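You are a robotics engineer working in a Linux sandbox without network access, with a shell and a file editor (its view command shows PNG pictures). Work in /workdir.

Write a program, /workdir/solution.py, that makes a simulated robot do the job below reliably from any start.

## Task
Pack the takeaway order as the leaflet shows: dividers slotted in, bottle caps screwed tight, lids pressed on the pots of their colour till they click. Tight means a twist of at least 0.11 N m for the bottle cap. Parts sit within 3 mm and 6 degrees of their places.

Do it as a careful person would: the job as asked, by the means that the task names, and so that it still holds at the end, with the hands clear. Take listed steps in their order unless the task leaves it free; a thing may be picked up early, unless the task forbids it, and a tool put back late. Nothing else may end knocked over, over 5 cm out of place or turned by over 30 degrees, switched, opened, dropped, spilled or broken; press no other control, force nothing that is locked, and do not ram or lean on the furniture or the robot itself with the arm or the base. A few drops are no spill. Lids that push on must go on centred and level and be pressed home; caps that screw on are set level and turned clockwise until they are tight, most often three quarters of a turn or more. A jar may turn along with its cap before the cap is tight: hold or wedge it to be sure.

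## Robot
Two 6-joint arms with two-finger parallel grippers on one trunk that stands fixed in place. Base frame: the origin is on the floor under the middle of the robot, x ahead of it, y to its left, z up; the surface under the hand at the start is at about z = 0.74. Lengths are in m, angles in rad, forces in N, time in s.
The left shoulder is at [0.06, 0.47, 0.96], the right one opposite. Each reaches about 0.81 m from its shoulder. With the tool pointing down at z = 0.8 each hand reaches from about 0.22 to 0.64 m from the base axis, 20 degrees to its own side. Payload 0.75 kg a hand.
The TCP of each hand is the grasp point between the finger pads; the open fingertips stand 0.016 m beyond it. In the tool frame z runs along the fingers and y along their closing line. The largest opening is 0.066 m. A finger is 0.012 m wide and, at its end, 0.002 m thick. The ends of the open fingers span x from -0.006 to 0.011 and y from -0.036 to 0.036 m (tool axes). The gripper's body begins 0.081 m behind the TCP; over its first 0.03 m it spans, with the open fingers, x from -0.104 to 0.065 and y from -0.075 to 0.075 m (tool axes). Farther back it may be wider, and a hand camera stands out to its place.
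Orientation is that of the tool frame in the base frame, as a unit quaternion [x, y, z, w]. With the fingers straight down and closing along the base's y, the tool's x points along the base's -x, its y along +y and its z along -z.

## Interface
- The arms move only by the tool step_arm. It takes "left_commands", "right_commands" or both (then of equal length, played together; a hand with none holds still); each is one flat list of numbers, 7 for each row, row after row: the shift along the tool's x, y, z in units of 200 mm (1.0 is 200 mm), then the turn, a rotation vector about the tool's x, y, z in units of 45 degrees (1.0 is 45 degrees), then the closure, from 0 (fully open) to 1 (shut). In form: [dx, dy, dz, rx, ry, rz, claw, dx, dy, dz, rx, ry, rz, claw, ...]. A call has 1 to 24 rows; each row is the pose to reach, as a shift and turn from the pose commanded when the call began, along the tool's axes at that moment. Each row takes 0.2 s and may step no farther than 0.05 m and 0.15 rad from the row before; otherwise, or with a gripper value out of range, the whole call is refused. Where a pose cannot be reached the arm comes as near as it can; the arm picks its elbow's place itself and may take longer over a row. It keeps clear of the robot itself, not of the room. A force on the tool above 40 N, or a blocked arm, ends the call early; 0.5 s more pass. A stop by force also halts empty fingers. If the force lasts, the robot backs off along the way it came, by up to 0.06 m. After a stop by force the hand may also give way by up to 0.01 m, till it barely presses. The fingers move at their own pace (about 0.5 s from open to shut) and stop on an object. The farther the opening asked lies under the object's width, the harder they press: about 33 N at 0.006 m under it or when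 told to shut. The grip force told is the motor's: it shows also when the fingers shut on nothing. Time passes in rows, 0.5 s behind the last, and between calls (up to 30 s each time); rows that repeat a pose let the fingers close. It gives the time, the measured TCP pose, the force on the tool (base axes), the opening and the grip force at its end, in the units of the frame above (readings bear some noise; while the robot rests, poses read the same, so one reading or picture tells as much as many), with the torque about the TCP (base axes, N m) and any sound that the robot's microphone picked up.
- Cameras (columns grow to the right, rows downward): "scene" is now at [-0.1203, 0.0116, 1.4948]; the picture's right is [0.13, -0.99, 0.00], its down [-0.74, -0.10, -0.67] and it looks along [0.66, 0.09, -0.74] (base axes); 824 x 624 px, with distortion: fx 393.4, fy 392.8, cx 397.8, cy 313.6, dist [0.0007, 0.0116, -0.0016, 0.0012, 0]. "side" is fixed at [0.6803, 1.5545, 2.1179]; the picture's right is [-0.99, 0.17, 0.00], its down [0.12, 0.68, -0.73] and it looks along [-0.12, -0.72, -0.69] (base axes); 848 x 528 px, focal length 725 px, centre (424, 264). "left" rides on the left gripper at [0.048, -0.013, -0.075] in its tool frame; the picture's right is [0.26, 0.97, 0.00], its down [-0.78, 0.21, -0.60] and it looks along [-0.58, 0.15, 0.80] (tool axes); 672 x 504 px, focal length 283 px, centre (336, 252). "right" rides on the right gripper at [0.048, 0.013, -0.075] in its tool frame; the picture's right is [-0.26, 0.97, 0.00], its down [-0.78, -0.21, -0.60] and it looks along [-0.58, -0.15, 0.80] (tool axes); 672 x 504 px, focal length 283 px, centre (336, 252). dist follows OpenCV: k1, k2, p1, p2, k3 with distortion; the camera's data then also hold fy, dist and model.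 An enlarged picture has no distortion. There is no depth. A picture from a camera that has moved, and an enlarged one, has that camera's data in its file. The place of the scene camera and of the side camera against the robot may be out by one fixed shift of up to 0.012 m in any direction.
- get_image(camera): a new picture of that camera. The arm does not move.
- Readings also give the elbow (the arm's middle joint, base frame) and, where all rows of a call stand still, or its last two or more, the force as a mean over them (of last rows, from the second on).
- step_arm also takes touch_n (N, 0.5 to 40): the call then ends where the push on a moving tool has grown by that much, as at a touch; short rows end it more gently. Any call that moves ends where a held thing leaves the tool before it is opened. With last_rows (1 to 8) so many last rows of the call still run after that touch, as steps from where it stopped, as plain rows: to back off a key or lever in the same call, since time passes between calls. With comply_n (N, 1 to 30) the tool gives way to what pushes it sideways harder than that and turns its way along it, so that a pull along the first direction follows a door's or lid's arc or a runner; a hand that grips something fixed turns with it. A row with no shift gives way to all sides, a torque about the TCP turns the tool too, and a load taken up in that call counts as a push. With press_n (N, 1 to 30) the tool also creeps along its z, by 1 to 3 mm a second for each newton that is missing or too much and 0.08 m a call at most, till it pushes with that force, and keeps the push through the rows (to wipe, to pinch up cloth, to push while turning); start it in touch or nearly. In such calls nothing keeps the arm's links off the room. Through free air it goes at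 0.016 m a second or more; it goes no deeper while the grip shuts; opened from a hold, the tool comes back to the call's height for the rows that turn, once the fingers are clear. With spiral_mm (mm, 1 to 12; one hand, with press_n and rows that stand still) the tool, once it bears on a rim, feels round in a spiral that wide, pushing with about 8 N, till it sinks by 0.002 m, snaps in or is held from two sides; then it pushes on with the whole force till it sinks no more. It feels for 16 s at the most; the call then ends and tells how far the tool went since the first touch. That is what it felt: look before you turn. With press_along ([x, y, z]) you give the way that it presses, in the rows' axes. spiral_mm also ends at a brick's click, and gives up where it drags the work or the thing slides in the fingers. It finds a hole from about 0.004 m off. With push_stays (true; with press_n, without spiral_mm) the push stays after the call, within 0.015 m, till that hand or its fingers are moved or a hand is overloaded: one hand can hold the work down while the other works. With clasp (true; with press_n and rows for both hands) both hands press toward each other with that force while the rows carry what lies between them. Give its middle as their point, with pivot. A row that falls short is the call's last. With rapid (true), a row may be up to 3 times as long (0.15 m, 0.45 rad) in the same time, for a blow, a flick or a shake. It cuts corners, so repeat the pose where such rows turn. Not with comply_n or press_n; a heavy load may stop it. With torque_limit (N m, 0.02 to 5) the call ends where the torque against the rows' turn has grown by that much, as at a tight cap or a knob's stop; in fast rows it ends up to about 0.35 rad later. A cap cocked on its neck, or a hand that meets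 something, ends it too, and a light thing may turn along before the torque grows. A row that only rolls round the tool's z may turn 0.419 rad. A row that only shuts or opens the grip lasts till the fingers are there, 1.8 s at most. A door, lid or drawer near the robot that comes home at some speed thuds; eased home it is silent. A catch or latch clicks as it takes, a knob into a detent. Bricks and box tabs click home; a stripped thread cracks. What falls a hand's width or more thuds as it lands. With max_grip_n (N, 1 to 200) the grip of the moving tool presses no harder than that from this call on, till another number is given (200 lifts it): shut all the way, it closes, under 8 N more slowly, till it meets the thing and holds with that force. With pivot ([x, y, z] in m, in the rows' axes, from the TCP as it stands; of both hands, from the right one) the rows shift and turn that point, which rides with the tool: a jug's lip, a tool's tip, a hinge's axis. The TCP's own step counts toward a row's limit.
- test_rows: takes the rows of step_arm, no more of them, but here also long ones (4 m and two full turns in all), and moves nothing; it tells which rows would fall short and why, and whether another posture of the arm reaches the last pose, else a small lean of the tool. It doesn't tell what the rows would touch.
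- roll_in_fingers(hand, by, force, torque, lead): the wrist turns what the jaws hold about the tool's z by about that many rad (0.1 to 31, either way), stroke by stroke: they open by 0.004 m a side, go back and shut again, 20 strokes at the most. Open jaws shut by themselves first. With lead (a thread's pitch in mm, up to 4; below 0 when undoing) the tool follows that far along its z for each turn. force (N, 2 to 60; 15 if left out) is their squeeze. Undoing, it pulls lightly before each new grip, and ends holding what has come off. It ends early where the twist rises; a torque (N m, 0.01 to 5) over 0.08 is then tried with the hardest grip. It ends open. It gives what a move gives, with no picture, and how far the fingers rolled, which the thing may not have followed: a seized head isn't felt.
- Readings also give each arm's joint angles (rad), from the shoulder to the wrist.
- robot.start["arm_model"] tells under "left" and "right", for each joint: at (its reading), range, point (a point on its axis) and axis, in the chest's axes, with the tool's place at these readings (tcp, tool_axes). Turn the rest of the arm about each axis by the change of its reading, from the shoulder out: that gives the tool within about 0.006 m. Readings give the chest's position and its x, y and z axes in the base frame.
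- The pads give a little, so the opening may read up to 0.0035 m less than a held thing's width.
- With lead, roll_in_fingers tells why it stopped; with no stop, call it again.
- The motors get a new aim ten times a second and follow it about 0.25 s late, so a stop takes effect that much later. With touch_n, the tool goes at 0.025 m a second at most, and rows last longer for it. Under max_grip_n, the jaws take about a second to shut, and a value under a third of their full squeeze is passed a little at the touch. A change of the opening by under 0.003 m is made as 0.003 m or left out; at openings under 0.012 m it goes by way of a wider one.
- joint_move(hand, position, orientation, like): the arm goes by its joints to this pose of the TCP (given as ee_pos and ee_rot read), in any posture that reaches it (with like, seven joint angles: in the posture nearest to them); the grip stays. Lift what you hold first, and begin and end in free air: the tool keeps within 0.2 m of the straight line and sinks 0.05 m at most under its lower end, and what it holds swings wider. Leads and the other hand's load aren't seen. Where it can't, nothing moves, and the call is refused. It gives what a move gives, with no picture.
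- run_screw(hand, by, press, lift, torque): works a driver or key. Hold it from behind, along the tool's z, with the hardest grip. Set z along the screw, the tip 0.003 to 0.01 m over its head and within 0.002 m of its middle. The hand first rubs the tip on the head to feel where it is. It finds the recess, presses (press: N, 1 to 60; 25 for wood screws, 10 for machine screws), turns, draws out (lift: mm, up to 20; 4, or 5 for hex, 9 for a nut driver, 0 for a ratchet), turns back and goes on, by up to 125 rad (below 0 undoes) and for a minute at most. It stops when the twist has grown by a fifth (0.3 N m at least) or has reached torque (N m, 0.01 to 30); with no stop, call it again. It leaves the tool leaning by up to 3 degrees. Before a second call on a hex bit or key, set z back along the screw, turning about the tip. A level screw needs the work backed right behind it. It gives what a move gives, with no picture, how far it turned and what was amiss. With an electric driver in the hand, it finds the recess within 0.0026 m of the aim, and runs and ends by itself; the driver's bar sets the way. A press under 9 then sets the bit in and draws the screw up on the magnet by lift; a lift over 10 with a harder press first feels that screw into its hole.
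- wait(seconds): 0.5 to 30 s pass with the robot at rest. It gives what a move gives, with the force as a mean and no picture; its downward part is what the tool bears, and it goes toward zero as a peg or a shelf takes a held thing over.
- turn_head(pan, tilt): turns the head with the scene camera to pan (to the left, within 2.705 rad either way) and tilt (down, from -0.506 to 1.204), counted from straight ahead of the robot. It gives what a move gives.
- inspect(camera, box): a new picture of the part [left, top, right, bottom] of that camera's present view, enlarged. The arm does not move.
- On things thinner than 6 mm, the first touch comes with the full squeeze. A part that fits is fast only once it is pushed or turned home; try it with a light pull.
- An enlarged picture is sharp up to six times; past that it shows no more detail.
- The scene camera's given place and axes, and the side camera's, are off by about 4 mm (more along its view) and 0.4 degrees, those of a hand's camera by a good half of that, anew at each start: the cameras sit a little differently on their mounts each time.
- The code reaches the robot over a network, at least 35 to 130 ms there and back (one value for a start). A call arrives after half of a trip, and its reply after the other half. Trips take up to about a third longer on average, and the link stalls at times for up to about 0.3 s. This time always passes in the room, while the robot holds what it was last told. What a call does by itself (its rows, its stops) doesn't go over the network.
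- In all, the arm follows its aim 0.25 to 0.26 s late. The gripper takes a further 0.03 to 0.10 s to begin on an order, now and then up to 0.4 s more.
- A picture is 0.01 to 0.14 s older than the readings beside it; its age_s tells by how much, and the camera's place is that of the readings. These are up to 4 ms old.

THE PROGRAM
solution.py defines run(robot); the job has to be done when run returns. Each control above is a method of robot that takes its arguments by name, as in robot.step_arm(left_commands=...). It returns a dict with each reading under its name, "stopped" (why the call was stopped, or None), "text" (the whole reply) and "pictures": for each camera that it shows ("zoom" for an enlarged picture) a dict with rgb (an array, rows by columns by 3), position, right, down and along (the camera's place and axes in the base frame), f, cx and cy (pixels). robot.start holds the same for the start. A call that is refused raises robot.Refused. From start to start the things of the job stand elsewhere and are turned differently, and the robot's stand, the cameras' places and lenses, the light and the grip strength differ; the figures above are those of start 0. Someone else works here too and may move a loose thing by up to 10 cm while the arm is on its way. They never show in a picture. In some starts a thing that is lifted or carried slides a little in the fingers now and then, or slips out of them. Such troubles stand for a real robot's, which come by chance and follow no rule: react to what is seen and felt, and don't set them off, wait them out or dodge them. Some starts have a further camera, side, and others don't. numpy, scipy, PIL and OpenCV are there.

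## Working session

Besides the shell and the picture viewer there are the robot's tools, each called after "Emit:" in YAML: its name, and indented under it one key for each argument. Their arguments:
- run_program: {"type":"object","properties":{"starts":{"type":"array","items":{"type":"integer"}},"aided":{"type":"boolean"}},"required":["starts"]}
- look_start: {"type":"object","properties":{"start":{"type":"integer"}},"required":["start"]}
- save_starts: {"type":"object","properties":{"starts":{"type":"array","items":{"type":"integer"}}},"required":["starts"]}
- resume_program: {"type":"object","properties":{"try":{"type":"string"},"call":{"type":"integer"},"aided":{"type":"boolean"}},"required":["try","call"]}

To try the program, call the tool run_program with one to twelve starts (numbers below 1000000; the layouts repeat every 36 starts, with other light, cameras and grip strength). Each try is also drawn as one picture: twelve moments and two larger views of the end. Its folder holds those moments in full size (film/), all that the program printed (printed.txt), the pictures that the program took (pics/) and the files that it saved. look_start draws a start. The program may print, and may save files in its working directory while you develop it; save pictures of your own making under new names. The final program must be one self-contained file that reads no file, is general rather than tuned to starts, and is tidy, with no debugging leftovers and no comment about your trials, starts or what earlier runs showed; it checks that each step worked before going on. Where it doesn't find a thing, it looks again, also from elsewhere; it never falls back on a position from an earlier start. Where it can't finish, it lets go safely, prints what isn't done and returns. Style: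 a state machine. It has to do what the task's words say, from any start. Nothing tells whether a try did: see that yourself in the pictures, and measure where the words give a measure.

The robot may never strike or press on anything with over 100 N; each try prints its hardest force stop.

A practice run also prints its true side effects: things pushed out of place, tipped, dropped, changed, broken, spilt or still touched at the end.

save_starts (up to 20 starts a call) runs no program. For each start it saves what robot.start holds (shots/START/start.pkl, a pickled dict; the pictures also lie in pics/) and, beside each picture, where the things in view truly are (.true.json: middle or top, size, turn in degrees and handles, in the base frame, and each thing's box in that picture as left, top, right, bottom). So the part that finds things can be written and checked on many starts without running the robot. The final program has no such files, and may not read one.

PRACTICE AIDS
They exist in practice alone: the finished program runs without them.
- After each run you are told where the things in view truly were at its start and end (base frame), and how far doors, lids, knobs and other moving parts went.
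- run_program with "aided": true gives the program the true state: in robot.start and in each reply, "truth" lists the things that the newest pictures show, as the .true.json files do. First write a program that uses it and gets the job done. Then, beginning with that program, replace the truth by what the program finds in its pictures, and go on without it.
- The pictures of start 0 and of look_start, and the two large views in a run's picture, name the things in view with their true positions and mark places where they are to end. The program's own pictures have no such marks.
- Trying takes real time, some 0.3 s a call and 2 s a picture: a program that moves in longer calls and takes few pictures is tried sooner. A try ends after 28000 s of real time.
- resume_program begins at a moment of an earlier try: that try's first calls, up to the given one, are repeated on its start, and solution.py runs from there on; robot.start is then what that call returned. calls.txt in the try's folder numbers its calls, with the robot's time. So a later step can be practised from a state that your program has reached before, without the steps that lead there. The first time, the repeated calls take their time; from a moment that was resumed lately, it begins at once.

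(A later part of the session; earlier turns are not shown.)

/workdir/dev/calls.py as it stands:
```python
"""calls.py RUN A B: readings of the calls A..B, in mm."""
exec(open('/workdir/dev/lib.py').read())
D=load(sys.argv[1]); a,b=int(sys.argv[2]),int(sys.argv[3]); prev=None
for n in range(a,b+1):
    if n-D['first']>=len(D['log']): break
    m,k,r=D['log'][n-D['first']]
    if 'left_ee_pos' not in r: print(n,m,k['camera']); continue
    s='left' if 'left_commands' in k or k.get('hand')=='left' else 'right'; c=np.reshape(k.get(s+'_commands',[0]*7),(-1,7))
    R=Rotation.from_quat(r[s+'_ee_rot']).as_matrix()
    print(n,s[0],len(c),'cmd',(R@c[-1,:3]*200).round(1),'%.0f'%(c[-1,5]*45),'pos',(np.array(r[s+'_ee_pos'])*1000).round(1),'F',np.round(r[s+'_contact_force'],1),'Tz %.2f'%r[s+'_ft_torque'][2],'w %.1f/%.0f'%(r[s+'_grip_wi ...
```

Emit:
run_program:
  starts: [75,80,87,88,76,78,89,73]
  aided: true

```text
start 75: the program ran to its end; ended at 1575 s after 1118 calls; force stops 0; side effects: none; picture: runs/027_start75/film.png
truly, at the start (base frame, m): takeaway carrier middle [0.498, 0.028, 0.757], turned -90.0 degrees; long divider middle [0.332, -0.189, 0.766], turned -98.0 degrees; short divider middle [0.253, -0.178, 0.766], turned -98.0 degrees; short divider middle [0.293, -0.183, 0.766], turned -98.0 degrees; ayran bottle middle [0.499, 0.389, 0.8], turned -86.0 degrees; ayran bottle middle [0.42, 0.488, 0.8], turned 65.0 degrees; ayran bottle middle [0.386, 0.347, 0.8], turned -77.0 degrees; relish pot middle [0.478, -0.338, 0.766], turned -89.0 degrees; mustard pot middle [0.529, -0.22, 0.766], turned 69.0 degrees; herb dip pot middle [0.347, -0.438, 0.766], turned -1.0 degrees; wrapped toast middle [0.284, 0.335, 0.78], turned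 86.0 degrees; wrapped toast middle [0.646, 0.464, 0.78], turned 51.0 degrees; bottle cap middle [0.376, 0.173, 0.747], turned -108.0 degrees; bottle cap middle [0.357, 0.033, 0.747], turned 96.0 degrees; bottle cap middle [0.244, 0.528, 0.747], turned 62.0 degrees; red pot lid middle [0.425, -0.259, 0.745], turned -79.0 degrees
truly, at the end (base frame, m): takeaway carrier middle [0.493, 0.029, 0.757], turned -90.0 degrees; long divider middle [0.493, 0.029, 0.762], turned 90.0 degrees; short divider middle [0.493, 0.062, 0.762], turned 3.0 degrees; short divider middle [0.493, -0.004, 0.762], turned 180.0 degrees; ayran bottle middle [0.526, -0.036, 0.803], turned -138.0 degrees; ayran bottle middle [0.526, 0.092, 0.803], turned -13.0 degrees; ayran bottle middle [0.526, 0.029, 0.803], turned -151.0 degrees; relish pot middle [0.46, 0.092, 0.769], turned -19.0 degrees; mustard pot middle [0.461, 0.028, 0.769], turned 85.0 degrees; herb dip pot middle [0.462, -0.036, 0.769], turned 132.0 degrees; wrapped toast middle [0.493, -0.087, 0.783], turned 0.0 degrees; wrapped toast middle [0.493, 0.146, 0.783], turned 0.0 degrees; bottle cap middle [0.526, -0.036, 0.859], turned -33.0 degrees; bottle cap middle [0.526, 0.029, 0.859], turned -103.0 degrees; bottle cap middle [0.526, 0.092, 0.859], turned -39.0 degrees; red pot lid middle [0.46, 0.092, 0.793], turned 11.0 degrees
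The order is packed.
true lr0.0 sr0.5/y3 sr0.5 tt0.0 tt1.0 be2.1 be0.5 be0.5 cp2.1/z-5 cp0.5/z-5 cp0.5/z-5 rt2.1 yt1.1 gt1.5 rd2.1
calls 1118 clock 1571.7 done 17

start 80: the program ran to its end; ended at 1479 s after 1120 calls; force stops 0; side effects: none; picture: runs/027_start80/film.png
truly, at the start (base frame, m): takeaway carrier middle [0.484, 0.068, 0.757], turned 15.0 degrees; long divider middle [0.459, -0.156, 0.766], turned -72.0 degrees; short divider middle [0.383, -0.181, 0.766], turned -72.0 degrees; short divider middle [0.421, -0.168, 0.766], turned -72.0 degrees; ayran bottle middle [0.616, 0.314, 0.8], turned -104.0 degrees; ayran bottle middle [0.524, 0.486, 0.8], turned -141.0 degrees; ayran bottle middle [0.608, 0.225, 0.8], turned -154.0 degrees; relish pot middle [0.611, -0.45, 0.766], turned -180.0 degrees; mustard pot middle [0.761, -0.364, 0.766], turned -131.0 degrees; herb dip pot middle [0.627, -0.196, 0.766], turned 173.0 degrees; wrapped toast middle [0.373, 0.333, 0.78], turned -27.0 degrees; wrapped toast middle [0.78, 0.373, 0.78], turned -112.0 degrees; bottle cap middle [0.479, 0.225, 0.747], turned -122.0 degrees; bottle cap middle [0.474, 0.406, 0.747], turned 179.0 degrees; bottle cap middle [0.485, 0.309, 0.747], turned 98.0 degrees; red pot lid middle [0.598, -0.119, 0.745], turned 179.0 degrees
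truly, at the end (base frame, m): takeaway carrier middle [0.481, 0.078, 0.757], turned 14.0 degrees; long divider middle [0.481, 0.078, 0.762], turned -166.0 degrees; short divider middle [0.45, 0.07, 0.762], turned -76.0 degrees; short divider middle [0.512, 0.086, 0.762], turned -77.0 degrees; ayran bottle middle [0.489, 0.045, 0.803], turned -180.0 degrees; ayran bottle middle [0.55, 0.062, 0.803], turned 96.0 degrees; ayran bottle middle [0.426, 0.03, 0.803], turned -154.0 degrees; relish pot middle [0.536, 0.125, 0.769], turned -90.0 degrees; mustard pot middle [0.472, 0.109, 0.769], turned -59.0 degrees; herb dip pot middle [0.41, 0.093, 0.769], turned 153.0 degrees; wrapped toast middle [0.594, 0.106, 0.783], turned 104.0 degrees; wrapped toast middle [0.367, 0.048, 0.783], turned -76.0 degrees; bottle cap middle [0.426, 0.03, 0.859], turned 55.0 degrees; bottle cap middle [0.489, 0.045, 0.859], turned -99.0 degrees; bottle cap middle [0.55, 0.062, 0.859], turned 179.0 degrees; red pot lid middle [0.536, 0.125, 0.793], turned -131.0 degrees
carry: the bottle is not where it was
The order is packed.
true lr0.0 sr0.6 sr0.6 tt0.6 tt1.8 be1.9 be1.5 be0.8 cp1.9/z-5 cp1.5/z-5 cp0.8/z-5 rt0.3 yt1.3 gt0.8 rd0.3
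calls 1120 clock 1476.1 done 17

start 87: the program ran to its end; ended at 1921 s after 1413 calls; force stops 0; side effects: none; picture: runs/027_start87/film.png
truly, at the start (base frame, m): takeaway carrier middle [0.476, -0.064, 0.757], turned 179.0 degrees; long divider middle [0.391, -0.296, 0.766], turned -95.0 degrees; short divider middle [0.311, -0.289, 0.766], turned -95.0 degrees; short divider middle [0.351, -0.292, 0.766], turned -95.0 degrees; ayran bottle middle [0.578, 0.365, 0.8], turned 121.0 degrees; ayran bottle middle [0.644, 0.114, 0.8], turned 126.0 degrees; ayran bottle middle [0.48, 0.324, 0.8], turned -171.0 degrees; relish pot middle [0.557, -0.402, 0.766], turned 105.0 degrees; mustard pot middle [0.566, -0.225, 0.766], turned -103.0 degrees; herb dip pot middle [0.599, -0.303, 0.766], turned -90.0 degrees; wrapped toast middle [0.342, 0.217, 0.78], turned -16.0 degrees; wrapped toast middle [0.331, 0.438, 0.78], turned 42.0 degrees; bottle cap middle [0.564, 0.236, 0.747], turned 34.0 degrees; bottle cap middle [0.604, 0.526, 0.747], turned -3.0 degrees; bottle cap middle [0.461, 0.468, 0.747], turned -37.0 degrees; red pot lid middle [0.485, -0.206, 0.745], turned -80.0 degrees
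truly, at the end (base frame, m): takeaway carrier middle [0.472, -0.062, 0.757], turned 176.0 degrees; long divider middle [0.472, -0.062, 0.762], turned 176.0 degrees; short divider middle [0.504, -0.064, 0.762], turned -93.0 degrees; short divider middle [0.439, -0.06, 0.762], turned -91.0 degrees; ayran bottle middle [0.409, -0.025, 0.803], turned -24.0 degrees; ayran bottle middle [0.538, -0.035, 0.803], turned 95.0 degrees; ayran bottle middle [0.475, -0.03, 0.803], turned 28.0 degrees; relish pot middle [0.405, -0.09, 0.769], turned 149.0 degrees; mustard pot middle [0.47, -0.094, 0.769], turned -86.0 degrees; herb dip pot middle [0.535, -0.099, 0.769], turned -58.0 degrees; wrapped toast middle [0.336, 0.21, 0.754], turned -37.0 degrees; wrapped toast middle [0.588, -0.071, 0.783], turned -94.0 degrees; bottle cap middle [0.538, -0.035, 0.859], turned -166.0 degrees; bottle cap middle [0.475, -0.03, 0.859], turned -18.0 degrees; bottle cap middle [0.409, -0.025, 0.859], turned -17.0 degrees; red pot lid middle [0.405, -0.09, 0.794], turned -63.0 degrees
carry: the toast does not show in the fingers
choose: no hand can get at the toast
choose: no hand can get at the toast
choose: no hand can get at the toast
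choose: no hand can get at the toast
approach: the green pot is not where it was
Not done: a toast is not in.
true lr0.0 sr0.6/y3 sr0.5 tt1.1 be0.4 be0.8 be1.4 cp0.4/z-5 cp0.8/z-5 cp1.4/z-5 rt0.2 yt0.5 gt0.4 rd0.2
calls 1413 clock 1918.3 done 16

start 88: the program ran to its end; ended at 1305 s after 1007 calls; force stops 0; side effects: none; picture: runs/027_start88/film.png
truly, at the start (base frame, m): takeaway carrier middle [0.483, 0.123, 0.757], turned 91.0 degrees; long divider middle [0.326, -0.148, 0.766], turned -93.0 degrees; short divider middle [0.246, -0.144, 0.766], turned -93.0 degrees; short divider middle [0.286, -0.146, 0.766], turned -93.0 degrees; ayran bottle middle [0.473, 0.339, 0.8], turned -91.0 degrees; ayran bottle middle [0.512, 0.588, 0.8], turned 81.0 degrees; ayran bottle middle [0.611, 0.331, 0.8], turned -176.0 degrees; relish pot middle [0.478, -0.298, 0.766], turned -101.0 degrees; mustard pot middle [0.706, -0.31, 0.766], turned -65.0 degrees; herb dip pot middle [0.595, -0.235, 0.766], turned -167.0 degrees; wrapped toast middle [0.336, 0.127, 0.78], turned 23.0 degrees; wrapped toast middle [0.277, 0.47, 0.78], turned 108.0 degrees; bottle cap middle [0.414, -0.084, 0.747], turned 156.0 degrees; bottle cap middle [0.354, 0.503, 0.747], turned -141.0 degrees; bottle cap middle [0.458, 0.483, 0.747], turned 60.0 degrees; red pot lid middle [0.514, -0.211, 0.745], turned -179.0 degrees
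truly, at the end (base frame, m): takeaway carrier middle [0.473, 0.125, 0.757], turned 90.0 degrees; long divider middle [0.473, 0.126, 0.762], turned -90.0 degrees; short divider middle [0.473, 0.093, 0.762], turned 0.0 degrees; short divider middle [0.473, 0.158, 0.762], turned 0.0 degrees; ayran bottle middle [0.505, 0.125, 0.803], turned -129.0 degrees; ayran bottle middle [0.507, 0.189, 0.803], turned 9.0 degrees; ayran bottle middle [0.506, 0.06, 0.803], turned 127.0 degrees; relish pot middle [0.44, 0.191, 0.769], turned -122.0 degrees; mustard pot middle [0.44, 0.125, 0.769], turned -36.0 degrees; herb dip pot middle [0.441, 0.062, 0.769], turned -99.0 degrees; wrapped toast middle [0.474, 0.243, 0.783], turned 0.0 degrees; wrapped toast middle [0.473, 0.007, 0.783], turned 0.0 degrees; bottle cap middle [0.507, 0.189, 0.859], turned -40.0 degrees; bottle cap middle [0.505, 0.125, 0.859], turned -37.0 degrees; bottle cap middle [0.506, 0.06, 0.859], turned 157.0 degrees; red pot lid middle [0.44, 0.191, 0.793], turned 145.0 degrees
approach: the red pot is not where it was
The order is packed.
true lr1.0 sr0.5 sr0.5 tt1.4 tt1.0 be1.8 be0.5 be0.5 cp1.8/z-5 cp0.5/z-5 cp0.5/z-5 rt1.1 yt0.5 gt2.1 rd1.1
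calls 1007 clock 1302.3 done 17

start 76: the program ran to its end; ended at 1311 s after 1010 calls; force stops 0; side effects: none; picture: runs/027_start76/film.png
truly, at the start (base frame, m): takeaway carrier middle [0.499, 0.131, 0.757], turned -83.0 degrees; long divider middle [0.382, -0.182, 0.766], turned -96.0 degrees; short divider middle [0.303, -0.173, 0.766], turned -96.0 degrees; short divider middle [0.343, -0.177, 0.766], turned -96.0 degrees; ayran bottle middle [0.536, 0.322, 0.8], turned 87.0 degrees; ayran bottle middle [0.632, 0.129, 0.8], turned 152.0 degrees; ayran bottle middle [0.535, 0.619, 0.8], turned 164.0 degrees; relish pot middle [0.636, -0.406, 0.766], turned 121.0 degrees; mustard pot middle [0.579, -0.082, 0.766], turned 173.0 degrees; herb dip pot middle [0.519, -0.258, 0.766], turned -66.0 degrees; wrapped toast middle [0.352, 0.332, 0.78], turned -161.0 degrees; wrapped toast middle [0.388, 0.513, 0.78], turned -139.0 degrees; bottle cap middle [0.391, 0.426, 0.747], turned 90.0 degrees; bottle cap middle [0.374, 0.257, 0.747], turned 126.0 degrees; bottle cap middle [0.296, 0.453, 0.747], turned 166.0 degrees; red pot lid middle [0.366, -0.027, 0.745], turned 9.0 degrees
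truly, at the end (base frame, m): takeaway carrier middle [0.49, 0.132, 0.757], turned -85.0 degrees; long divider middle [0.489, 0.132, 0.762], turned -85.0 degrees; short divider middle [0.487, 0.164, 0.762], turned 6.0 degrees; short divider middle [0.493, 0.1, 0.762], turned 6.0 degrees; ayran bottle middle [0.521, 0.134, 0.803], turned 47.0 degrees; ayran bottle middle [0.516, 0.199, 0.803], turned 121.0 degrees; ayran bottle middle [0.527, 0.071, 0.803], turned 78.0 degrees; relish pot middle [0.451, 0.195, 0.769], turned -37.0 degrees; mustard pot middle [0.458, 0.13, 0.769], turned 130.0 degrees; herb dip pot middle [0.465, 0.064, 0.769], turned -25.0 degrees; wrapped toast middle [0.5, 0.016, 0.783], turned 5.0 degrees; wrapped toast middle [0.478, 0.249, 0.783], turned -175.0 degrees; bottle cap middle [0.521, 0.134, 0.859], turned -124.0 degrees; bottle cap middle [0.527, 0.071, 0.859], turned -68.0 degrees; bottle cap middle [0.516, 0.199, 0.859], turned -38.0 degrees; red pot lid middle [0.451, 0.195, 0.794], turned 58.0 degrees
grip: stopped in row 3 (right hand): the held thing left the tool; the commanded pose is now the measured one
The order is packed.
true lr1.0 sr0.4 sr0.4 tt1.9 tt0.6 be0.9 be1.6 be1.4 cp0.9/z-5 cp1.6/z-5 cp1.4/z-5 rt1.4 yt0.9 gt1.8 rd1.4
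calls 1010 clock 1308.4 done 17

start 78: the program ran to its end; ended at 1395 s after 1054 calls; force stops 0; side effects: none; picture: runs/027_start78/film.png
truly, at the start (base frame, m): takeaway carrier middle [0.433, -0.006, 0.757], turned -86.0 degrees; long divider middle [0.328, -0.281, 0.766], turned -88.0 degrees; short divider middle [0.248, -0.285, 0.766], turned -88.0 degrees; short divider middle [0.288, -0.283, 0.766], turned -88.0 degrees; ayran bottle middle [0.533, 0.249, 0.8], turned -108.0 degrees; ayran bottle middle [0.594, 0.148, 0.8], turned 123.0 degrees; ayran bottle middle [0.708, 0.344, 0.8], turned 41.0 degrees; relish pot middle [0.419, -0.339, 0.766], turned -151.0 degrees; mustard pot middle [0.581, -0.148, 0.766], turned -45.0 degrees; herb dip pot middle [0.457, -0.228, 0.766], turned 101.0 degrees; wrapped toast middle [0.384, 0.274, 0.78], turned 180.0 degrees; wrapped toast middle [0.413, 0.429, 0.78], turned 159.0 degrees; bottle cap middle [0.37, 0.175, 0.747], turned 82.0 degrees; bottle cap middle [0.308, -0.016, 0.747], turned -79.0 degrees; bottle cap middle [0.309, 0.122, 0.747], turned 29.0 degrees; red pot lid middle [0.307, -0.084, 0.745], turned -2.0 degrees
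truly, at the end (base frame, m): takeaway carrier middle [0.429, -0.009, 0.757], turned -86.0 degrees; long divider middle [0.429, -0.009, 0.762], turned -87.0 degrees; short divider middle [0.427, 0.024, 0.762], turned 4.0 degrees; short divider middle [0.431, -0.042, 0.762], turned -177.0 degrees; ayran bottle middle [0.458, 0.057, 0.803], turned -154.0 degrees; ayran bottle middle [0.462, -0.007, 0.803], turned 49.0 degrees; ayran bottle middle [0.467, -0.072, 0.803], turned -7.0 degrees; relish pot middle [0.393, 0.055, 0.769], turned -145.0 degrees; mustard pot middle [0.397, -0.011, 0.769], turned -31.0 degrees; herb dip pot middle [0.4, -0.075, 0.769], turned -157.0 degrees; wrapped toast middle [0.436, -0.126, 0.783], turned -176.0 degrees; wrapped toast middle [0.422, 0.108, 0.783], turned -177.0 degrees; bottle cap middle [0.458, 0.057, 0.859], turned -116.0 degrees; bottle cap middle [0.462, -0.007, 0.859], turned 40.0 degrees; bottle cap middle [0.467, -0.072, 0.859], turned -152.0 degrees; red pot lid middle [0.393, 0.055, 0.793], turned -14.0 degrees
release: the way is out of reach
The order is packed.
true lr0.0 sr0.6 sr0.6 tt1.2 tt1.2 be1.6 be0.6 be1.1 cp1.6/z-5 cp0.6/z-5 cp1.1/z-5 rt1.7 yt0.5 gt1.6 rd1.7
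calls 1054 clock 1392.9 done 17

start 89: the program ran to its end; ended at 1486 s after 1059 calls; force stops 0; side effects: none; picture: runs/027_start89/film.png
truly, at the start (base frame, m): takeaway carrier middle [0.412, 0.074, 0.757], turned -106.0 degrees; long divider middle [0.361, -0.268, 0.766], turned -85.0 degrees; short divider middle [0.281, -0.275, 0.766], turned -85.0 degrees; short divider middle [0.321, -0.272, 0.766], turned -85.0 degrees; ayran bottle middle [0.615, 0.145, 0.8], turned -40.0 degrees; ayran bottle middle [0.406, 0.323, 0.8], turned 175.0 degrees; ayran bottle middle [0.728, 0.379, 0.8], turned -158.0 degrees; relish pot middle [0.654, -0.373, 0.766], turned -79.0 degrees; mustard pot middle [0.642, -0.087, 0.766], turned 65.0 degrees; herb dip pot middle [0.659, -0.19, 0.766], turned 69.0 degrees; wrapped toast middle [0.574, -0.048, 0.78], turned -90.0 degrees; wrapped toast middle [0.594, 0.393, 0.78], turned -62.0 degrees; bottle cap middle [0.321, 0.441, 0.747], turned -96.0 degrees; bottle cap middle [0.563, 0.53, 0.747], turned -132.0 degrees; bottle cap middle [0.48, 0.445, 0.747], turned -14.0 degrees; red pot lid middle [0.537, -0.24, 0.745], turned -127.0 degrees
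truly, at the end (base frame, m): takeaway carrier middle [0.404, 0.085, 0.757], turned -106.0 degrees; long divider middle [0.404, 0.085, 0.762], turned -106.0 degrees; short divider middle [0.394, 0.053, 0.762], turned 163.0 degrees; short divider middle [0.413, 0.116, 0.762], turned 163.0 degrees; ayran bottle middle [0.453, 0.139, 0.803], turned -88.0 degrees; ayran bottle middle [0.417, 0.013, 0.803], turned 67.0 degrees; ayran bottle middle [0.436, 0.075, 0.803], turned 92.0 degrees; relish pot middle [0.389, 0.156, 0.769], turned -102.0 degrees; mustard pot middle [0.373, 0.095, 0.769], turned 69.0 degrees; herb dip pot middle [0.355, 0.031, 0.769], turned 141.0 degrees; wrapped toast middle [0.435, 0.197, 0.783], turned -16.0 degrees; wrapped toast middle [0.371, -0.027, 0.783], turned -16.0 degrees; bottle cap middle [0.436, 0.075, 0.859], turned 17.0 degrees; bottle cap middle [0.453, 0.139, 0.859], turned 15.0 degrees; bottle cap middle [0.417, 0.013, 0.859], turned 59.0 degrees; red pot lid middle [0.389, 0.156, 0.793], turned -158.0 degrees
grip: stopped in row 3 (right hand): the held thing left the tool; the commanded pose is now the measured one
The order is packed.
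true lr0.0 sr0.2 sr1.3 tt1.3 tt0.9 be0.5 be1.3 be0.6 cp0.5/z-5 cp1.3/z-5 cp0.6/z-5 rt1.7 yt1.1 gt0.5 rd1.7
calls 1059 clock 1483.6 done 17

start 73: the program ran to its end; ended at 2235 s after 1115 calls; force stops 0; side effects: none; picture: runs/027_start73/film.png
truly, at the start (base frame, m): takeaway carrier middle [0.436, 0.111, 0.757], turned 68.0 degrees; long divider middle [0.456, -0.25, 0.766], turned -81.0 degrees; short divider middle [0.377, -0.262, 0.766], turned -81.0 degrees; short divider middle [0.417, -0.256, 0.766], turned -81.0 degrees; ayran bottle middle [0.646, 0.246, 0.8], turned 55.0 degrees; ayran bottle middle [0.685, 0.366, 0.8], turned -28.0 degrees; ayran bottle middle [0.572, 0.547, 0.8], turned -49.0 degrees; relish pot middle [0.648, -0.111, 0.766], turned 118.0 degrees; mustard pot middle [0.674, -0.354, 0.766], turned 179.0 degrees; herb dip pot middle [0.533, -0.097, 0.766], turned 132.0 degrees; wrapped toast middle [0.542, 0.39, 0.78], turned -94.0 degrees; wrapped toast middle [0.386, 0.367, 0.78], turned -8.0 degrees; bottle cap middle [0.475, 0.443, 0.747], turned 112.0 degrees; bottle cap middle [0.308, 0.442, 0.747], turned 19.0 degrees; bottle cap middle [0.372, 0.5, 0.747], turned -167.0 degrees; red pot lid middle [0.548, -0.265, 0.745], turned -163.0 degrees
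truly, at the end (base frame, m): takeaway carrier middle [0.424, 0.106, 0.757], turned 68.0 degrees; long divider middle [0.424, 0.106, 0.762], turned -112.0 degrees; short divider middle [0.412, 0.075, 0.762], turned -20.0 degrees; short divider middle [0.436, 0.136, 0.762], turned 167.0 degrees; ayran bottle middle [0.483, 0.159, 0.805], turned -33.0 degrees; ayran bottle middle [0.448, 0.115, 0.806], turned -111.0 degrees; ayran bottle middle [0.435, 0.037, 0.803], turned -176.0 degrees; relish pot middle [0.419, 0.178, 0.769], turned 50.0 degrees; mustard pot middle [0.391, 0.118, 0.769], turned -173.0 degrees; herb dip pot middle [0.369, 0.058, 0.769], turned 140.0 degrees; wrapped toast middle [0.467, 0.214, 0.783], turned 158.0 degrees; wrapped toast middle [0.38, -0.003, 0.783], turned -22.0 degrees; bottle cap middle [0.435, 0.037, 0.859], turned -159.0 degrees; bottle cap middle [0.487, 0.162, 0.86], turned 140.0 degrees; bottle cap middle [0.438, 0.142, 0.854], turned -27.0 degrees; red pot lid middle [0.312, -0.117, 0.745], turned -124.0 degrees
back_out: the carrier is not where it was
carry: stopped in row 7 (left hand): the held thing left the tool; the commanded pose is now the measured one
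approach: the yellow lid is not where it was
carry: stopped in row 24 (right hand): the held thing left the tool; the commanded pose is now the measured one
search: the carrier is nowhere to be seen
search: the carrier is nowhere to be seen
search: the carrier is nowhere to be seen
search: the carrier is nowhere to be seen
search: the carrier is nowhere to be seen
true lr0.0/t3 sr0.2/y9/t2 sr0.9/y2 tt1.0 tt0.5 be6.7/t5 be22.0/t31/z-7 be6.2 cp11.6/t5/z-5 cp50.8/t31/z-22 cp6.2/z-5 rt0.9 yt2.9 gt0.5
calls 1115 clock 2234.9 done 14
```

```bash
cd /workdir; cut -c1-200 runs/027_start73/notes.txt | grep -n -E "TROUBLE|CHOOSE|SCREW|   " | sed -n 1,200p | cut -c1-190
```

```text
1:   8   10.2 SURVEY
2:   8   10.2 ARRANGE
3:   8   10.2 CHOOSE long divider BRING right span 0 cost 3.3 lean 29 off -16 
4:  10   25.7 APPROACH long divider  fit 98/110
5:  16   31.2 GRIP long divider open 1.8 inhand [-0.5  0.2 -1.5 -0.1  0.2  0.2] fit 28/43
6:  25   39.4 CARRY long divider err [-1.   0.4 37.6  0.3  0.3  0. ] fit 26/40
7:  32   47.5 SET long divider err [ 2.2 -0.1  1.6  0.  -0.5  0.1] fit 26/40
8:  34   49.6 RELEASE long divider  fit 26/40
9:  35   49.6 CHECK long divider err [ 0.2  0.2  0.6  0.   0.4 -0.1] fit 90/101
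10:  35   49.6 CHOOSE short divider OFFER right span 0 cost 14.8 lean 29 off 40 RELAY
11:  40   57.8 APPROACH short divider  fit 81/82
12:  46   62.4 GRIP short divider open 2.2 inhand [-0.2  0.  -0.8  0.2 -0.   0.1] fit 48/48
13:  52   74.1 CARRY short divider err [-0.3 -1.6  0.2 -0.4  0.5  0.1] fit 100/106
14:  52   74.1 CHOOSE short divider BRING left span 0 cost 3.6 lean 8 off 40 
15:  57   85.2 APPROACH short divider  fit 60/70
20:  87  117.9 CHOOSE short divider BRING left span 0 cost 0.4 lean 2 off 40 
21:  95  122.6 CARRY short divider err [ 0.3  1.5 49.2 -0.   0.2  0.2] fit 40/40
24: 114  137.7 TROUBLE
29: 124  161.9 CHOOSE short divider BRING left span 0 cost 0.0 lean 4 off 42 
35: 146  186.0 CHOOSE short divider OFFER right span 0 cost 14.8 lean 29 off 40 RELAY
37: 156  203.8 GRIP short divider open 2.2 inhand [-1.   0.   0.8  0.2  0.1  0. ] fit 50/50
39: 162  215.5 CHOOSE short divider BRING left span 0 cost 3.6 lean 22 off 16 
44: 199  270.6 SET short divider err [ 0.1  0.5 -0.   0.1 -0.1 -0. ] fit 39/44
47: 202  272.7 CHOOSE toast BRING left span 0 cost 0.2 lean 8 off 0 
50: 222  300.1 CARRY toast err [-2.   0.6 44.1  0.3  0.6  0.2] fit 60/100
54: 231  309.5 CHOOSE toast BRING left span 0 cost 0.4 lean 0 off 0 
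56: 242  324.7 GRIP toast open 27.3 inhand [-0.5  0.   1.5  0.   0.1  0. ] fit 88/106
57: 243  327.5 TROUBLE
58: 243  327.5 CARRY toast err [  6.3 135.3 109.7   0.    0.4 -51.1] fit 88/106
62: 253  334.0 CHOOSE toast BRING left span 0 cost 0.7 lean 8 off 0 
64: 263  354.0 GRIP toast open 27.7 inhand [ 1.9  0.   0.1 -0.3  0.3  0.1] fit 74/106
66: 278  369.2 SET toast err [ 0.3 -0.   1.8  0.   0.1  0. ] fit 74/103
68: 281  371.6 CHECK toast err [-1.5 -0.1  0.   0.4  0.6 -0. ] fit 127/130
69: 281  371.6 CHOOSE bottle BRING left span 0 cost 0.2 lean 8 off 0 
71: 292  385.6 GRIP bottle open 52.6 inhand [-1.5  0.   0.7  0.  -0.1 -0. ] fit 124/189
73: 306  405.3 SET bottle err [-0.4  0.5  1.1 -0.   0.1  0. ] fit 115/182
76: 309  407.5 CHOOSE bottle BRING left span 0 cost 0.9 lean 15 off 0 
80: 335  439.9 SET bottle err [-0.1 -0.   0.1 -0.1  0.1  0. ] fit 125/169
82: 338  442.2 CHECK bottle err [ 0.1 -0.1  0.2  0.  -0.   0. ] fit 142/177
83: 338  442.2 CHOOSE bottle BRING left span 0 cost 1.4 lean 22 off 0 
85: 349  456.9 GRIP bottle open 52.8 inhand [-1.4  0.1  1.2 -0.   0.5 -0. ] fit 139/190
90: 365  478.1 CHOOSE cap BRING left span 0 cost 0.3 lean 8 off 0 
93: 380  498.8 CARRY cap err [ 0.4  0.2 15.9 -0.3 -0.   0.1] fit 49/66
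96: 386  504.9 CHECK cap err [ 0.   0.1 -0.   0.1  1.2 -0.1] fit 63/70
97: 386  504.9 CHOOSE cap SCREW left span 315 cost 1.8 lean 0 off 0 
99: 405  537.0 SCREW cap err [   0.1   -0.1   -0.2    0.4   -0.5 -157.5] fit 59/68
101: 408  539.1 CHECK cap err [   0.1   -0.1   -1.7    0.3   -0.5 -157.5] fit 58/68
102: 408  539.1 CHOOSE cap SCREW left span 202 cost 2.1 lean 8 off 0 
104: 426  575.3 SCREW cap err [   0.1    0.    -2.4   -0.3   -0.6 -104.9] fit 64/70
106: 429  577.4 CHECK cap err [   0.2    0.    -3.6    0.2   -1.  -104.9] fit 58/70
107: 429  577.4 CHOOSE cap SCREW left span 45 cost 8.1 lean 8 off 0 
109: 443  600.6 SCREW cap err [  0.1   0.1  -4.4   0.6  -0.2 -22.4] fit 60/70
111: 446  603.3 CHECK cap err [  0.1   0.1  -4.9   1.1   0.4 -22.4] fit 62/70
112: 446  603.3 CHOOSE cap SCREW left span 45 cost 8.1 lean 8 off 0 
114: 463  621.9 SCREW cap err [  0.2   0.2  -5.    0.9   0.4 -22.6] fit 58/70
116: 466  624.1 CHECK cap err [  0.2   0.1  -5.1   0.1   0.9 -22.7] fit 61/70
117: 466  624.1 CHOOSE cap SCREW left span 45 cost 8.1 lean 8 off 0 
119: 479  641.0 SCREW cap err [  0.3   0.2  -5.3  -0.2   1.1 -22.4] fit 62/70
121: 482  643.1 CHECK cap err [  0.3   0.1  -5.3   0.3   1.4 -22.4] fit 62/70
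122: 482  643.1 CHOOSE cap SCREW left span 45 cost 8.1 lean 8 off 0 
124: 496  658.8 SCREW cap err [ 0.3  0.2 -5.4 -0.1  1.5 -7.4] fit 58/70
126: 499  660.8 CHECK cap err [  0.    0.   -4.5   0.1  -0.2 -30. ] fit 63/70
127: 499  660.8 CHOOSE bottle NUDGE left span 0 cost 0.1 lean 8 off 0 
129: 509  670.4 GRIP bottle open 35.4 inhand [ 0.5 -0.  -1.9 -0.   0.  -0. ] fit 109/143
132: 521  680.8 CHECK bottle err [-2.9 -0.   0.2 -0.1  0.1  0. ] fit 117/153
133: 521  680.8 CHOOSE bottle NUDGE left span 0 cost 0.1 lean 8 off 0 
135: 535  693.4 GRIP bottle open 35.4 inhand [-1.4  0.1  2.   0.   0.3 -0. ] fit 100/142
136: 541  699.5 SET bottle err [ 0.6  0.   0.3 -0.3 -0.1  0. ] fit 100/142
139: 544  701.8 CHOOSE cap BRING left span 0 cost 0.1 lean 0 off 0 
141: 553  714.3 GRIP cap open 36.1 inhand [ 0.6  0.1  0.8  0.1 -0.   0. ] fit 57/67
142: 557  720.7 CARRY cap err [ 0.7  2.8 20.   0.2  0.  -0.1] fit 53/67
146: 568  731.2 CHOOSE cap SCREW left span 315 cost 1.4 lean 0 off 0 
148: 585  762.5 SCREW cap err [  -0.1   -0.     0.2   -0.9    0.  -164.9] fit 61/68
150: 588  764.6 CHECK cap err [  -0.1    0.    -1.3   -1.2   -0.1 -164.9] fit 61/68
151: 588  764.6 CHOOSE cap SCREW left span 202 cost 1.9 lean 0 off 0 
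153: 606  797.9 SCREW cap err [   0.     0.    -2.4   -1.    -0.1 -105. ] fit 60/68
155: 609  800.0 CHECK cap err [  -0.1   -0.    -3.4   -1.2   -0.7 -105. ] fit 63/68
156: 609  800.0 CHOOSE cap SCREW left span 45 cost 8.0 lean 0 off 0 
158: 627  823.2 SCREW cap err [  0.1   0.   -4.3  -0.1  -1.  -29.8] fit 56/68
160: 630  825.3 CHECK cap err [  0.2  -0.   -4.8  -0.3  -0.8 -29.9] fit 65/68
161: 630  825.3 CHOOSE cap SCREW left span 45 cost 8.0 lean 0 off 0 
163: 645  842.4 SCREW cap err [  0.4   0.1  -5.1  -0.2  -0.5 -29.9] fit 62/68
165: 648  844.4 CHECK cap err [  0.   -0.   -4.5  -0.2  -0.3 -67.8] fit 62/68
166: 648  844.4 CHOOSE bottle NUDGE left span 0 cost 0.0 lean 0 off 0 
169: 664  860.6 SET bottle err [ 0.4  0.1  0.3  0.1 -0.   0.2] fit 84/130
172: 667  862.7 CHOOSE cap BRING left span 0 cost 0.1 lean 0 off 0 
179: 695  893.2 CHOOSE cap SCREW left span 315 cost 1.4 lean 0 off 0 
181: 714  926.2 SCREW cap err [  -0.    -0.1    0.1   -0.3   -1.1 -157.5] fit 61/68
183: 717  928.3 CHECK cap err [   0.    -0.1   -1.3   -0.5   -1.2 -157.5] fit 65/68
184: 717  928.3 CHOOSE cap SCREW left span 202 cost 1.9 lean 0 off 0 
186: 736  962.1 SCREW cap err [  0.2   0.1  -2.3   0.1  -0.6 -97.6] fit 61/68
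188: 739  964.2 CHECK cap err [  0.1   0.   -3.2  -0.1  -0.7 -97.5] fit 64/68
189: 739  964.2 CHOOSE cap SCREW left span 45 cost 8.0 lean 0 off 0 
191: 755  986.1 SCREW cap err [  0.1   0.1  -4.6   0.9  -0.4 -22.3] fit 59/68
193: 758  988.2 CHECK cap err [  0.2   0.1  -4.8   0.4  -0.  -22.4] fit 63/68
194: 758  988.2 CHOOSE cap SCREW left span 45 cost 8.0 lean 0 off 0 
196: 773 1005.3 SCREW cap err [  0.3   0.1  -5.2  -0.   -0.1 -22.6] fit 60/68
198: 776 1007.4 CHECK cap err [  0.   -0.   -4.5  -0.   -0.1 -75.1] fit 62/68
199: 776 1007.4 CHOOSE toast NUDGE left span 0 cost 0.7 lean 15 off -12 
205: 792 1025.3 CHOOSE red pot BRING right span 0 cost 11.2 lean 36 off 0 RELAY
208: 806 1053.2 CARRY red pot err [ 1.6 -1.3 10.1 -0.2  0.   0.2] fit 116/124
212: 811 1057.7 CHOOSE green pot BRING right span 0 cost 8.9 lean 8 off 0 RELAY
214: 822 1071.7 GRIP green pot open 51.0 inhand [ 1.7  0.   3.5  0.2 -0.6 -0. ] fit 117/126
219: 831 1081.2 CHOOSE yellow pot BRING right span 0 cost 4.3 lean 36 off 0 
221: 840 1094.7 GRIP yellow pot open 51.3 inhand [-1.1 -0.1  1.   0.1 -0.1  0.1] fit 115/123
222: 845 1105.2 CARRY yellow pot err [ 0.8  1.2 48.4  0.   0.5  0.3] fit 101/123
226: 856 1115.7 CHOOSE green pot BRING left span 0 cost 2.8 lean 22 off 0 
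230: 879 1156.5 SET green pot err [-0.3  0.4  0.1  0.   0.1 -0.2] fit 109/122
233: 882 1158.7 CHOOSE red pot BRING left span 0 cost 2.8 lean 8 off 0 
237: 901 1187.6 SET red pot err [-0.3 -0.   1.7  0.   0.1  0.1] fit 109/119
240: 904 1189.8 CHOOSE red lid BRING right span 0 cost 9.2 lean 0 off 0 RELAY
244: 921 1218.3 SET red lid err [-0.3  0.  -0.2  0.   0.3 -0.1] fit 95/100
247: 924 1220.4 CHOOSE yellow lid BRING right span 0 cost 4.2 lean 29 off 0 
248: 927 1228.1 TROUBLE
253: 937 1236.4 CHOOSE yellow lid BRING right span 0 cost 4.7 lean 29 off 0 
255: 946 1265.2 GRIP yellow lid open 58.1 inhand [-0.7 -0.1  1.   0.3  0.  -0. ] fit 91/97
256: 947 1280.3 TROUBLE
260: 984 1477.8 TROUBLE
264:1016 1674.9 TROUBLE
268:1048 1867.6 TROUBLE
272:1080 2055.8 TROUBLE
276:1112 2234.9 TROUBLE
```

View /workdir/runs/027_start73/film.png

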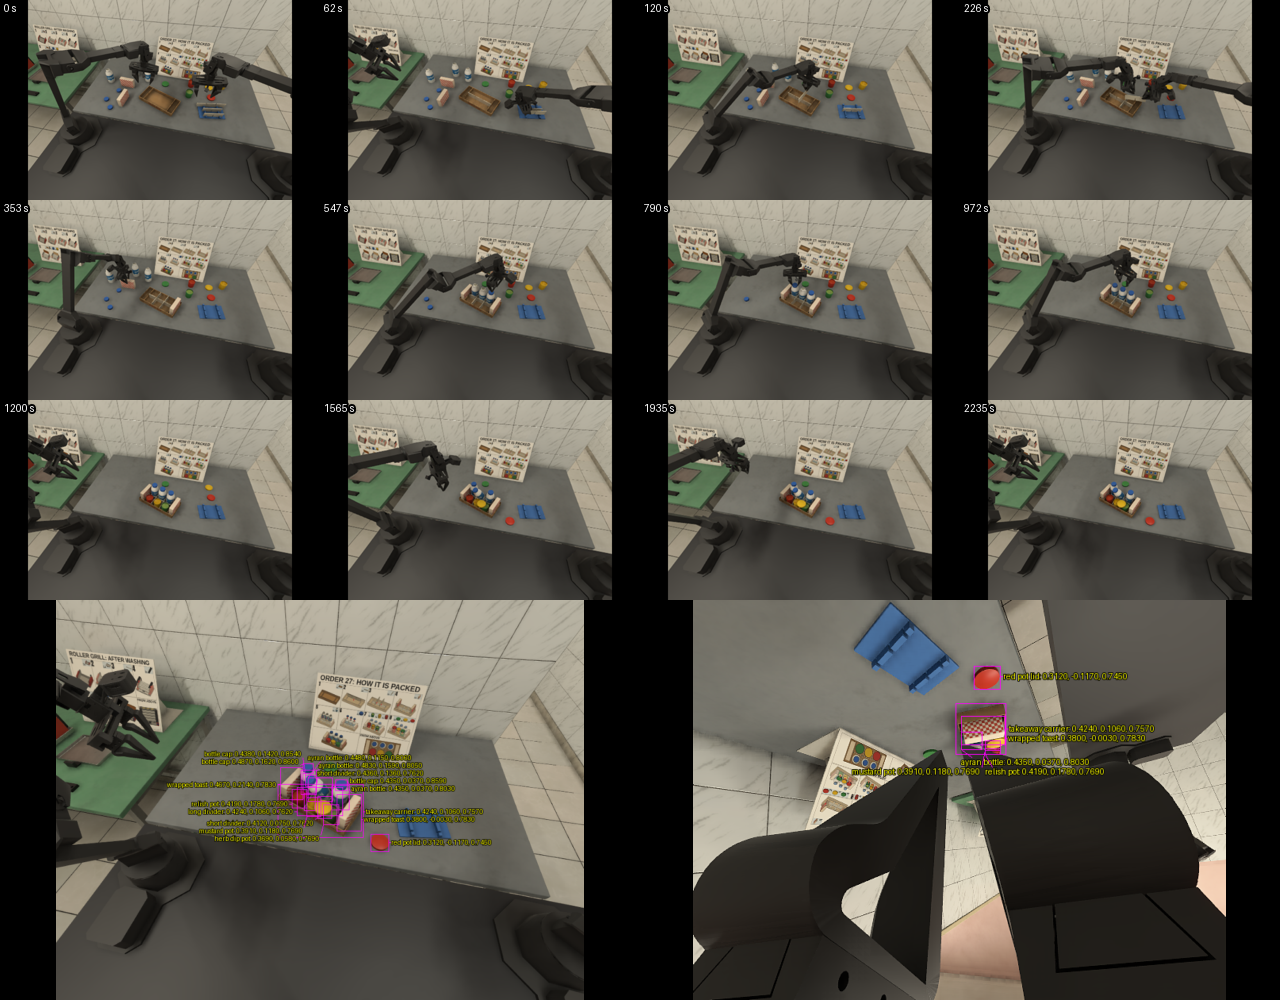

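```bash
cd /workdir; sed -n 244,262p runs/027_start73/notes.txt | cut -c1-200; python3 dev/calls.py 027_start73 940 952 | cut -c1-260; cat dev/lib.py | head -60; cat dev/show.py
```

```text
 921 1218.3 SET red lid err [-0.3  0.  -0.2  0.   0.3 -0.1] fit 95/100
 923 1220.4 RELEASE red lid  fit 95/100
 924 1220.4 CHECK red lid err [ 0.1 -0.1  0.4  0.1 -0.1 -0.1] fit 92/100
 924 1220.4 CHOOSE yellow lid BRING right span 0 cost 4.2 lean 29 off 0 
 927 1228.1 TROUBLE
 927 1228.1 APPROACH yellow lid 
 929 1229.8 RECOVER yellow lid 
 937 1236.4 SURVEY yellow lid  fit 32/35
 937 1236.4 ARRANGE yellow lid  fit 32/35
 937 1236.4 CHOOSE yellow lid BRING right span 0 cost 4.7 lean 29 off 0 
 939 1252.5 APPROACH yellow lid  fit 97/100
 946 1265.2 GRIP yellow lid open 58.1 inhand [-0.7 -0.1  1.   0.3  0.  -0. ] fit 91/97
 947 1280.3 TROUBLE
 947 1280.3 CARRY yellow lid err [ 0.8 -4.4 13.  -1.4 -0.2 -0.1] fit 91/97
 950 1283.5 RECOVER yellow lid  fit 91/97
 958 1292.0 SURVEY yellow lid 
 984 1477.8 TROUBLE
 984 1477.8 SEARCH yellow lid 
 984 1477.8 RECOVER yellow lid 
940 r 2 cmd [ -1.4  -0.5 -18.2] -0 pos [ 564.3 -289.2  776.2] F [-0.8 -1.2  3.6] Tz 0.21 w 64.0/0   
941 get_image right
942 r 2 cmd [ -0.2  -0.1 -15.1] 0 pos [ 563.  -288.7  761.2] F [-2.  -0.7  4.3] Tz 0.25 w 64.0/0   
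943 r 1 cmd [ 1.3 -0.   0.2] -0 pos [ 565.1 -288.4  760.8] F [ 3.9 -0.2  2.4] Tz 0.23 w 64.0/0   
944 r 1 cmd [-0.  0.  0.] 0 pos [ 565.2 -287.7  760.5] F [-4.8 -2.1  2.4] Tz -0.16 w 58.1/10  {'max_grip_n': 12} 
945 r 3 cmd [ 2.4  0.9 43.7] -1 pos [ 564.8 -287.7  790. ] F [14.   2.2 -7.4] Tz -0.22 w 58.1/10   
946 get_image right
947 r 24 cmd [ 87.7 435.5  38.6] 32 pos [389.6 117.5 822.9] F [-2.6 -6.8  1.2] Tz -0.05 w 37.6/0 stopped in row 24 (right hand): the held thing left the tool; the commanded pose is now the measured one  
948 r 1 cmd [0. 0. 0.] -0 pos [389.  117.4 822. ] F [ -7.6 -15.9   0.4] Tz 0.06 w 14.7/0   
949 r 1 cmd [-0.  0. -0.] -0 pos [389.4 118.  821.6] F [ 6.6 14.   0.2] Tz -0.08 w 0.0/0   
950 r 1 cmd [-0. -0.  0.] -0 pos [389.4 116.9 821.3] F [ -7.3 -16.9   0.4] Tz 0.10 w 7.9/0   
951 r 24 cmd [ 222.7 -472.4  178.6] -18 pos [ 455.  -392.1 1023.3] F [11.2 -0.9  2.3] Tz -0.11 w 7.9/0   
952 r 13 cmd [-180.9 -127.2   66.7] -10 pos [ 251.9 -479.  1100.2] F [ 6.6 -3.7  3.3] Tz -0.17 w 7.9/0   
"""Loads the source modules into one namespace, plus drawing helpers."""
import re, glob, sys, pickle, json, time
from PIL import Image
for _f in sorted(glob.glob(__import__('os').environ.get('SRC','/workdir/src')+'/[0-9]*.py')): exec(compile(open(_f).read(),_f,'exec'))
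np.set_printoptions(precision=4, suppress=True, linewidth=200)
def cam_of(pic):
    R=np.stack([pic['right'],pic['down'],pic['along']],1); u,_,v=np.linalg.svd(R)
    return pose(u@v,pic['position'])
def draw_edges(im,view,edges,k=1,col=None):
    off=edges.offsets(view,1.5) if len(edges) else []
    for p,o in zip(edges.pixels,off):
        c=col or ((0,255,0) if abs(o)<0.9 else (255,0,255))
        cv2.circle(im,(int((p[0]*k-.5)*16),int((p[1]*k-.5)*16)),int(11*max(1,k*0.7)),c,-1,cv2.LINE_AA,4)
    return im
def sheet(ims,fn='/tmp/a.png',Wd=2040):
    x=y=h=0; S=Image.new('RGB',(Wd,6000))
    for i in ims:
        if x+i.shape[1]>Wd: x=0;y+=h;h=0
        S.paste(Image.fromarray(i),(x,y)); x+=i.shape[1]+4; h=max(h,i.shape[0]+4)
    S=S.crop((0,0,Wd,y+h)); S.thumbnail((1500,1300),Image.LANCZOS); S.save(fn)
def label(im,t,y=14,c=(255,255,0)):
    cv2.putText(im,str(t),(3,y),0,0.45,(0,0,0),3); cv2.putText(im,str(t),(3,y),0,0.45,c,1); return im
def plot(series,W=1000,H=230,title='',x=None):
    im=np.full((H,W,3),255,'u1'); lo=min(np.nanmin(s) for s in series); hi=max(np.nanmax(s) for s in series)+1e-9
    for k,s in enumerate(series):
        xs=np.arange(len(s)) if x is None else np.asarray(x); xs=(xs-xs.min())/(np.ptp(xs)+1e-9)
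        p=np.c_[60+xs*(W-70),H-8-(np.asarray(s)-lo)/(hi-lo)*(H-16)].astype('i4'); c=[(200,0,0),(0,0,220),(0,150,0),(200,130,0)][k%4]
        if x is None: cv2.polylines(im,[p],False,c,1,cv2.LINE_AA)
        for u in p: cv2.circle(im,tuple(map(int,u)),2,c,-1)
    for t in np.linspace(lo,hi,5): cv2.putText(im,'%.3g'%t,(0,int(H-4-(t-lo)/(hi-lo)*(H-16))),0,0.4,(0,0,0))
    if x is not None: title+=' x %.3g..%.3g'%(np.min(x),np.max(x))
    cv2.putText(im,title,(70,14),0,0.45,(0,0,0)); return im
def unpack(r):
    r=dict(r)
    if r.get('pictures'): r['pictures']={k:{**p,'rgb':cv2.imdecode(np.frombuffer(p['rgb'],'u1'),1)} for k,p in r['pictures'].items()}
    return r
def load(run):
    import os
    return pickle.load(open(f'/workdir/runs/{run}/log.pkl','rb'))
def qread(r,name):
    side=SIDES[name]; q=np.delete(r[name+'_joint angles'],2); _,_,tool,axes,points=link_poses(side,q); J=np.cross(axes,tool[:3,3]-points).T
    return q+J.T@np.linalg.solve(J@J.T+0.01*np.eye(3),r[name+'_ee_pos']-shoulder(side)-tool[:3,3])
KIND={'takeaway carrier':'carrier','ayran bottle':'bottle','relish pot':'red pot','mustard pot':'yellow pot','herb dip pot':'green pot','wrapped toast':'toast','bottle cap':'cap','red pot lid':'red lid','green pot lid':'green lid','yellow pot lid':'yellow lid'}
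class Replay:
    """Feeds logged pictures to a World."""
    def __init__(s,run):
        s.L=load(run)['log']; s.start=unpack(s.L[0][2]); s.w=World(s); s.w.photograph=lambda c,a=None: s.pic; s.i=0
    def steps(s):
        for s.i,(m,k,r) in enumerate(s.L):
            if s.i==0: continue
            if 'left_ee_pos' in r: s.w.read(r)
            if m in('inspect','get_image'):
                s.pic=list(unpack(r)['pictures'].values())[0]; s.truth=r.get('truth')
                yield (s.w.scene if k['camera']=='scene' else s.w.arms[k['camera']=='right'].camera),(None if m=='get_image' else 1)
def overlay(w,cam,view,pic,k=1):
    im=cv2.resize(pic['rgb'],None,fx=k,fy=k,interpolation=cv2.INTER_CUBIC) if k!=1 else pic['rgb'].copy()
    for t in w.things:
        if t.known:
            e=Edges(view,w.group(cam,[t]),inv(cam.pose)@t.pose); draw_edges(im,view,e,k)
    return im
exec(open('/workdir/dev/lib.py').read())
a=[x for x in sys.argv[2:] if x[0]!='-']; o=[x for x in sys.argv[2:] if x[0]=='-']
if not a: print([(l[0],l[1][0]) for l in load(sys.argv[1])['looks']])
else: show(sys.argv[1],list(map(int,a)),2 if '-2' in o else 1,raw='-r' in o)
```

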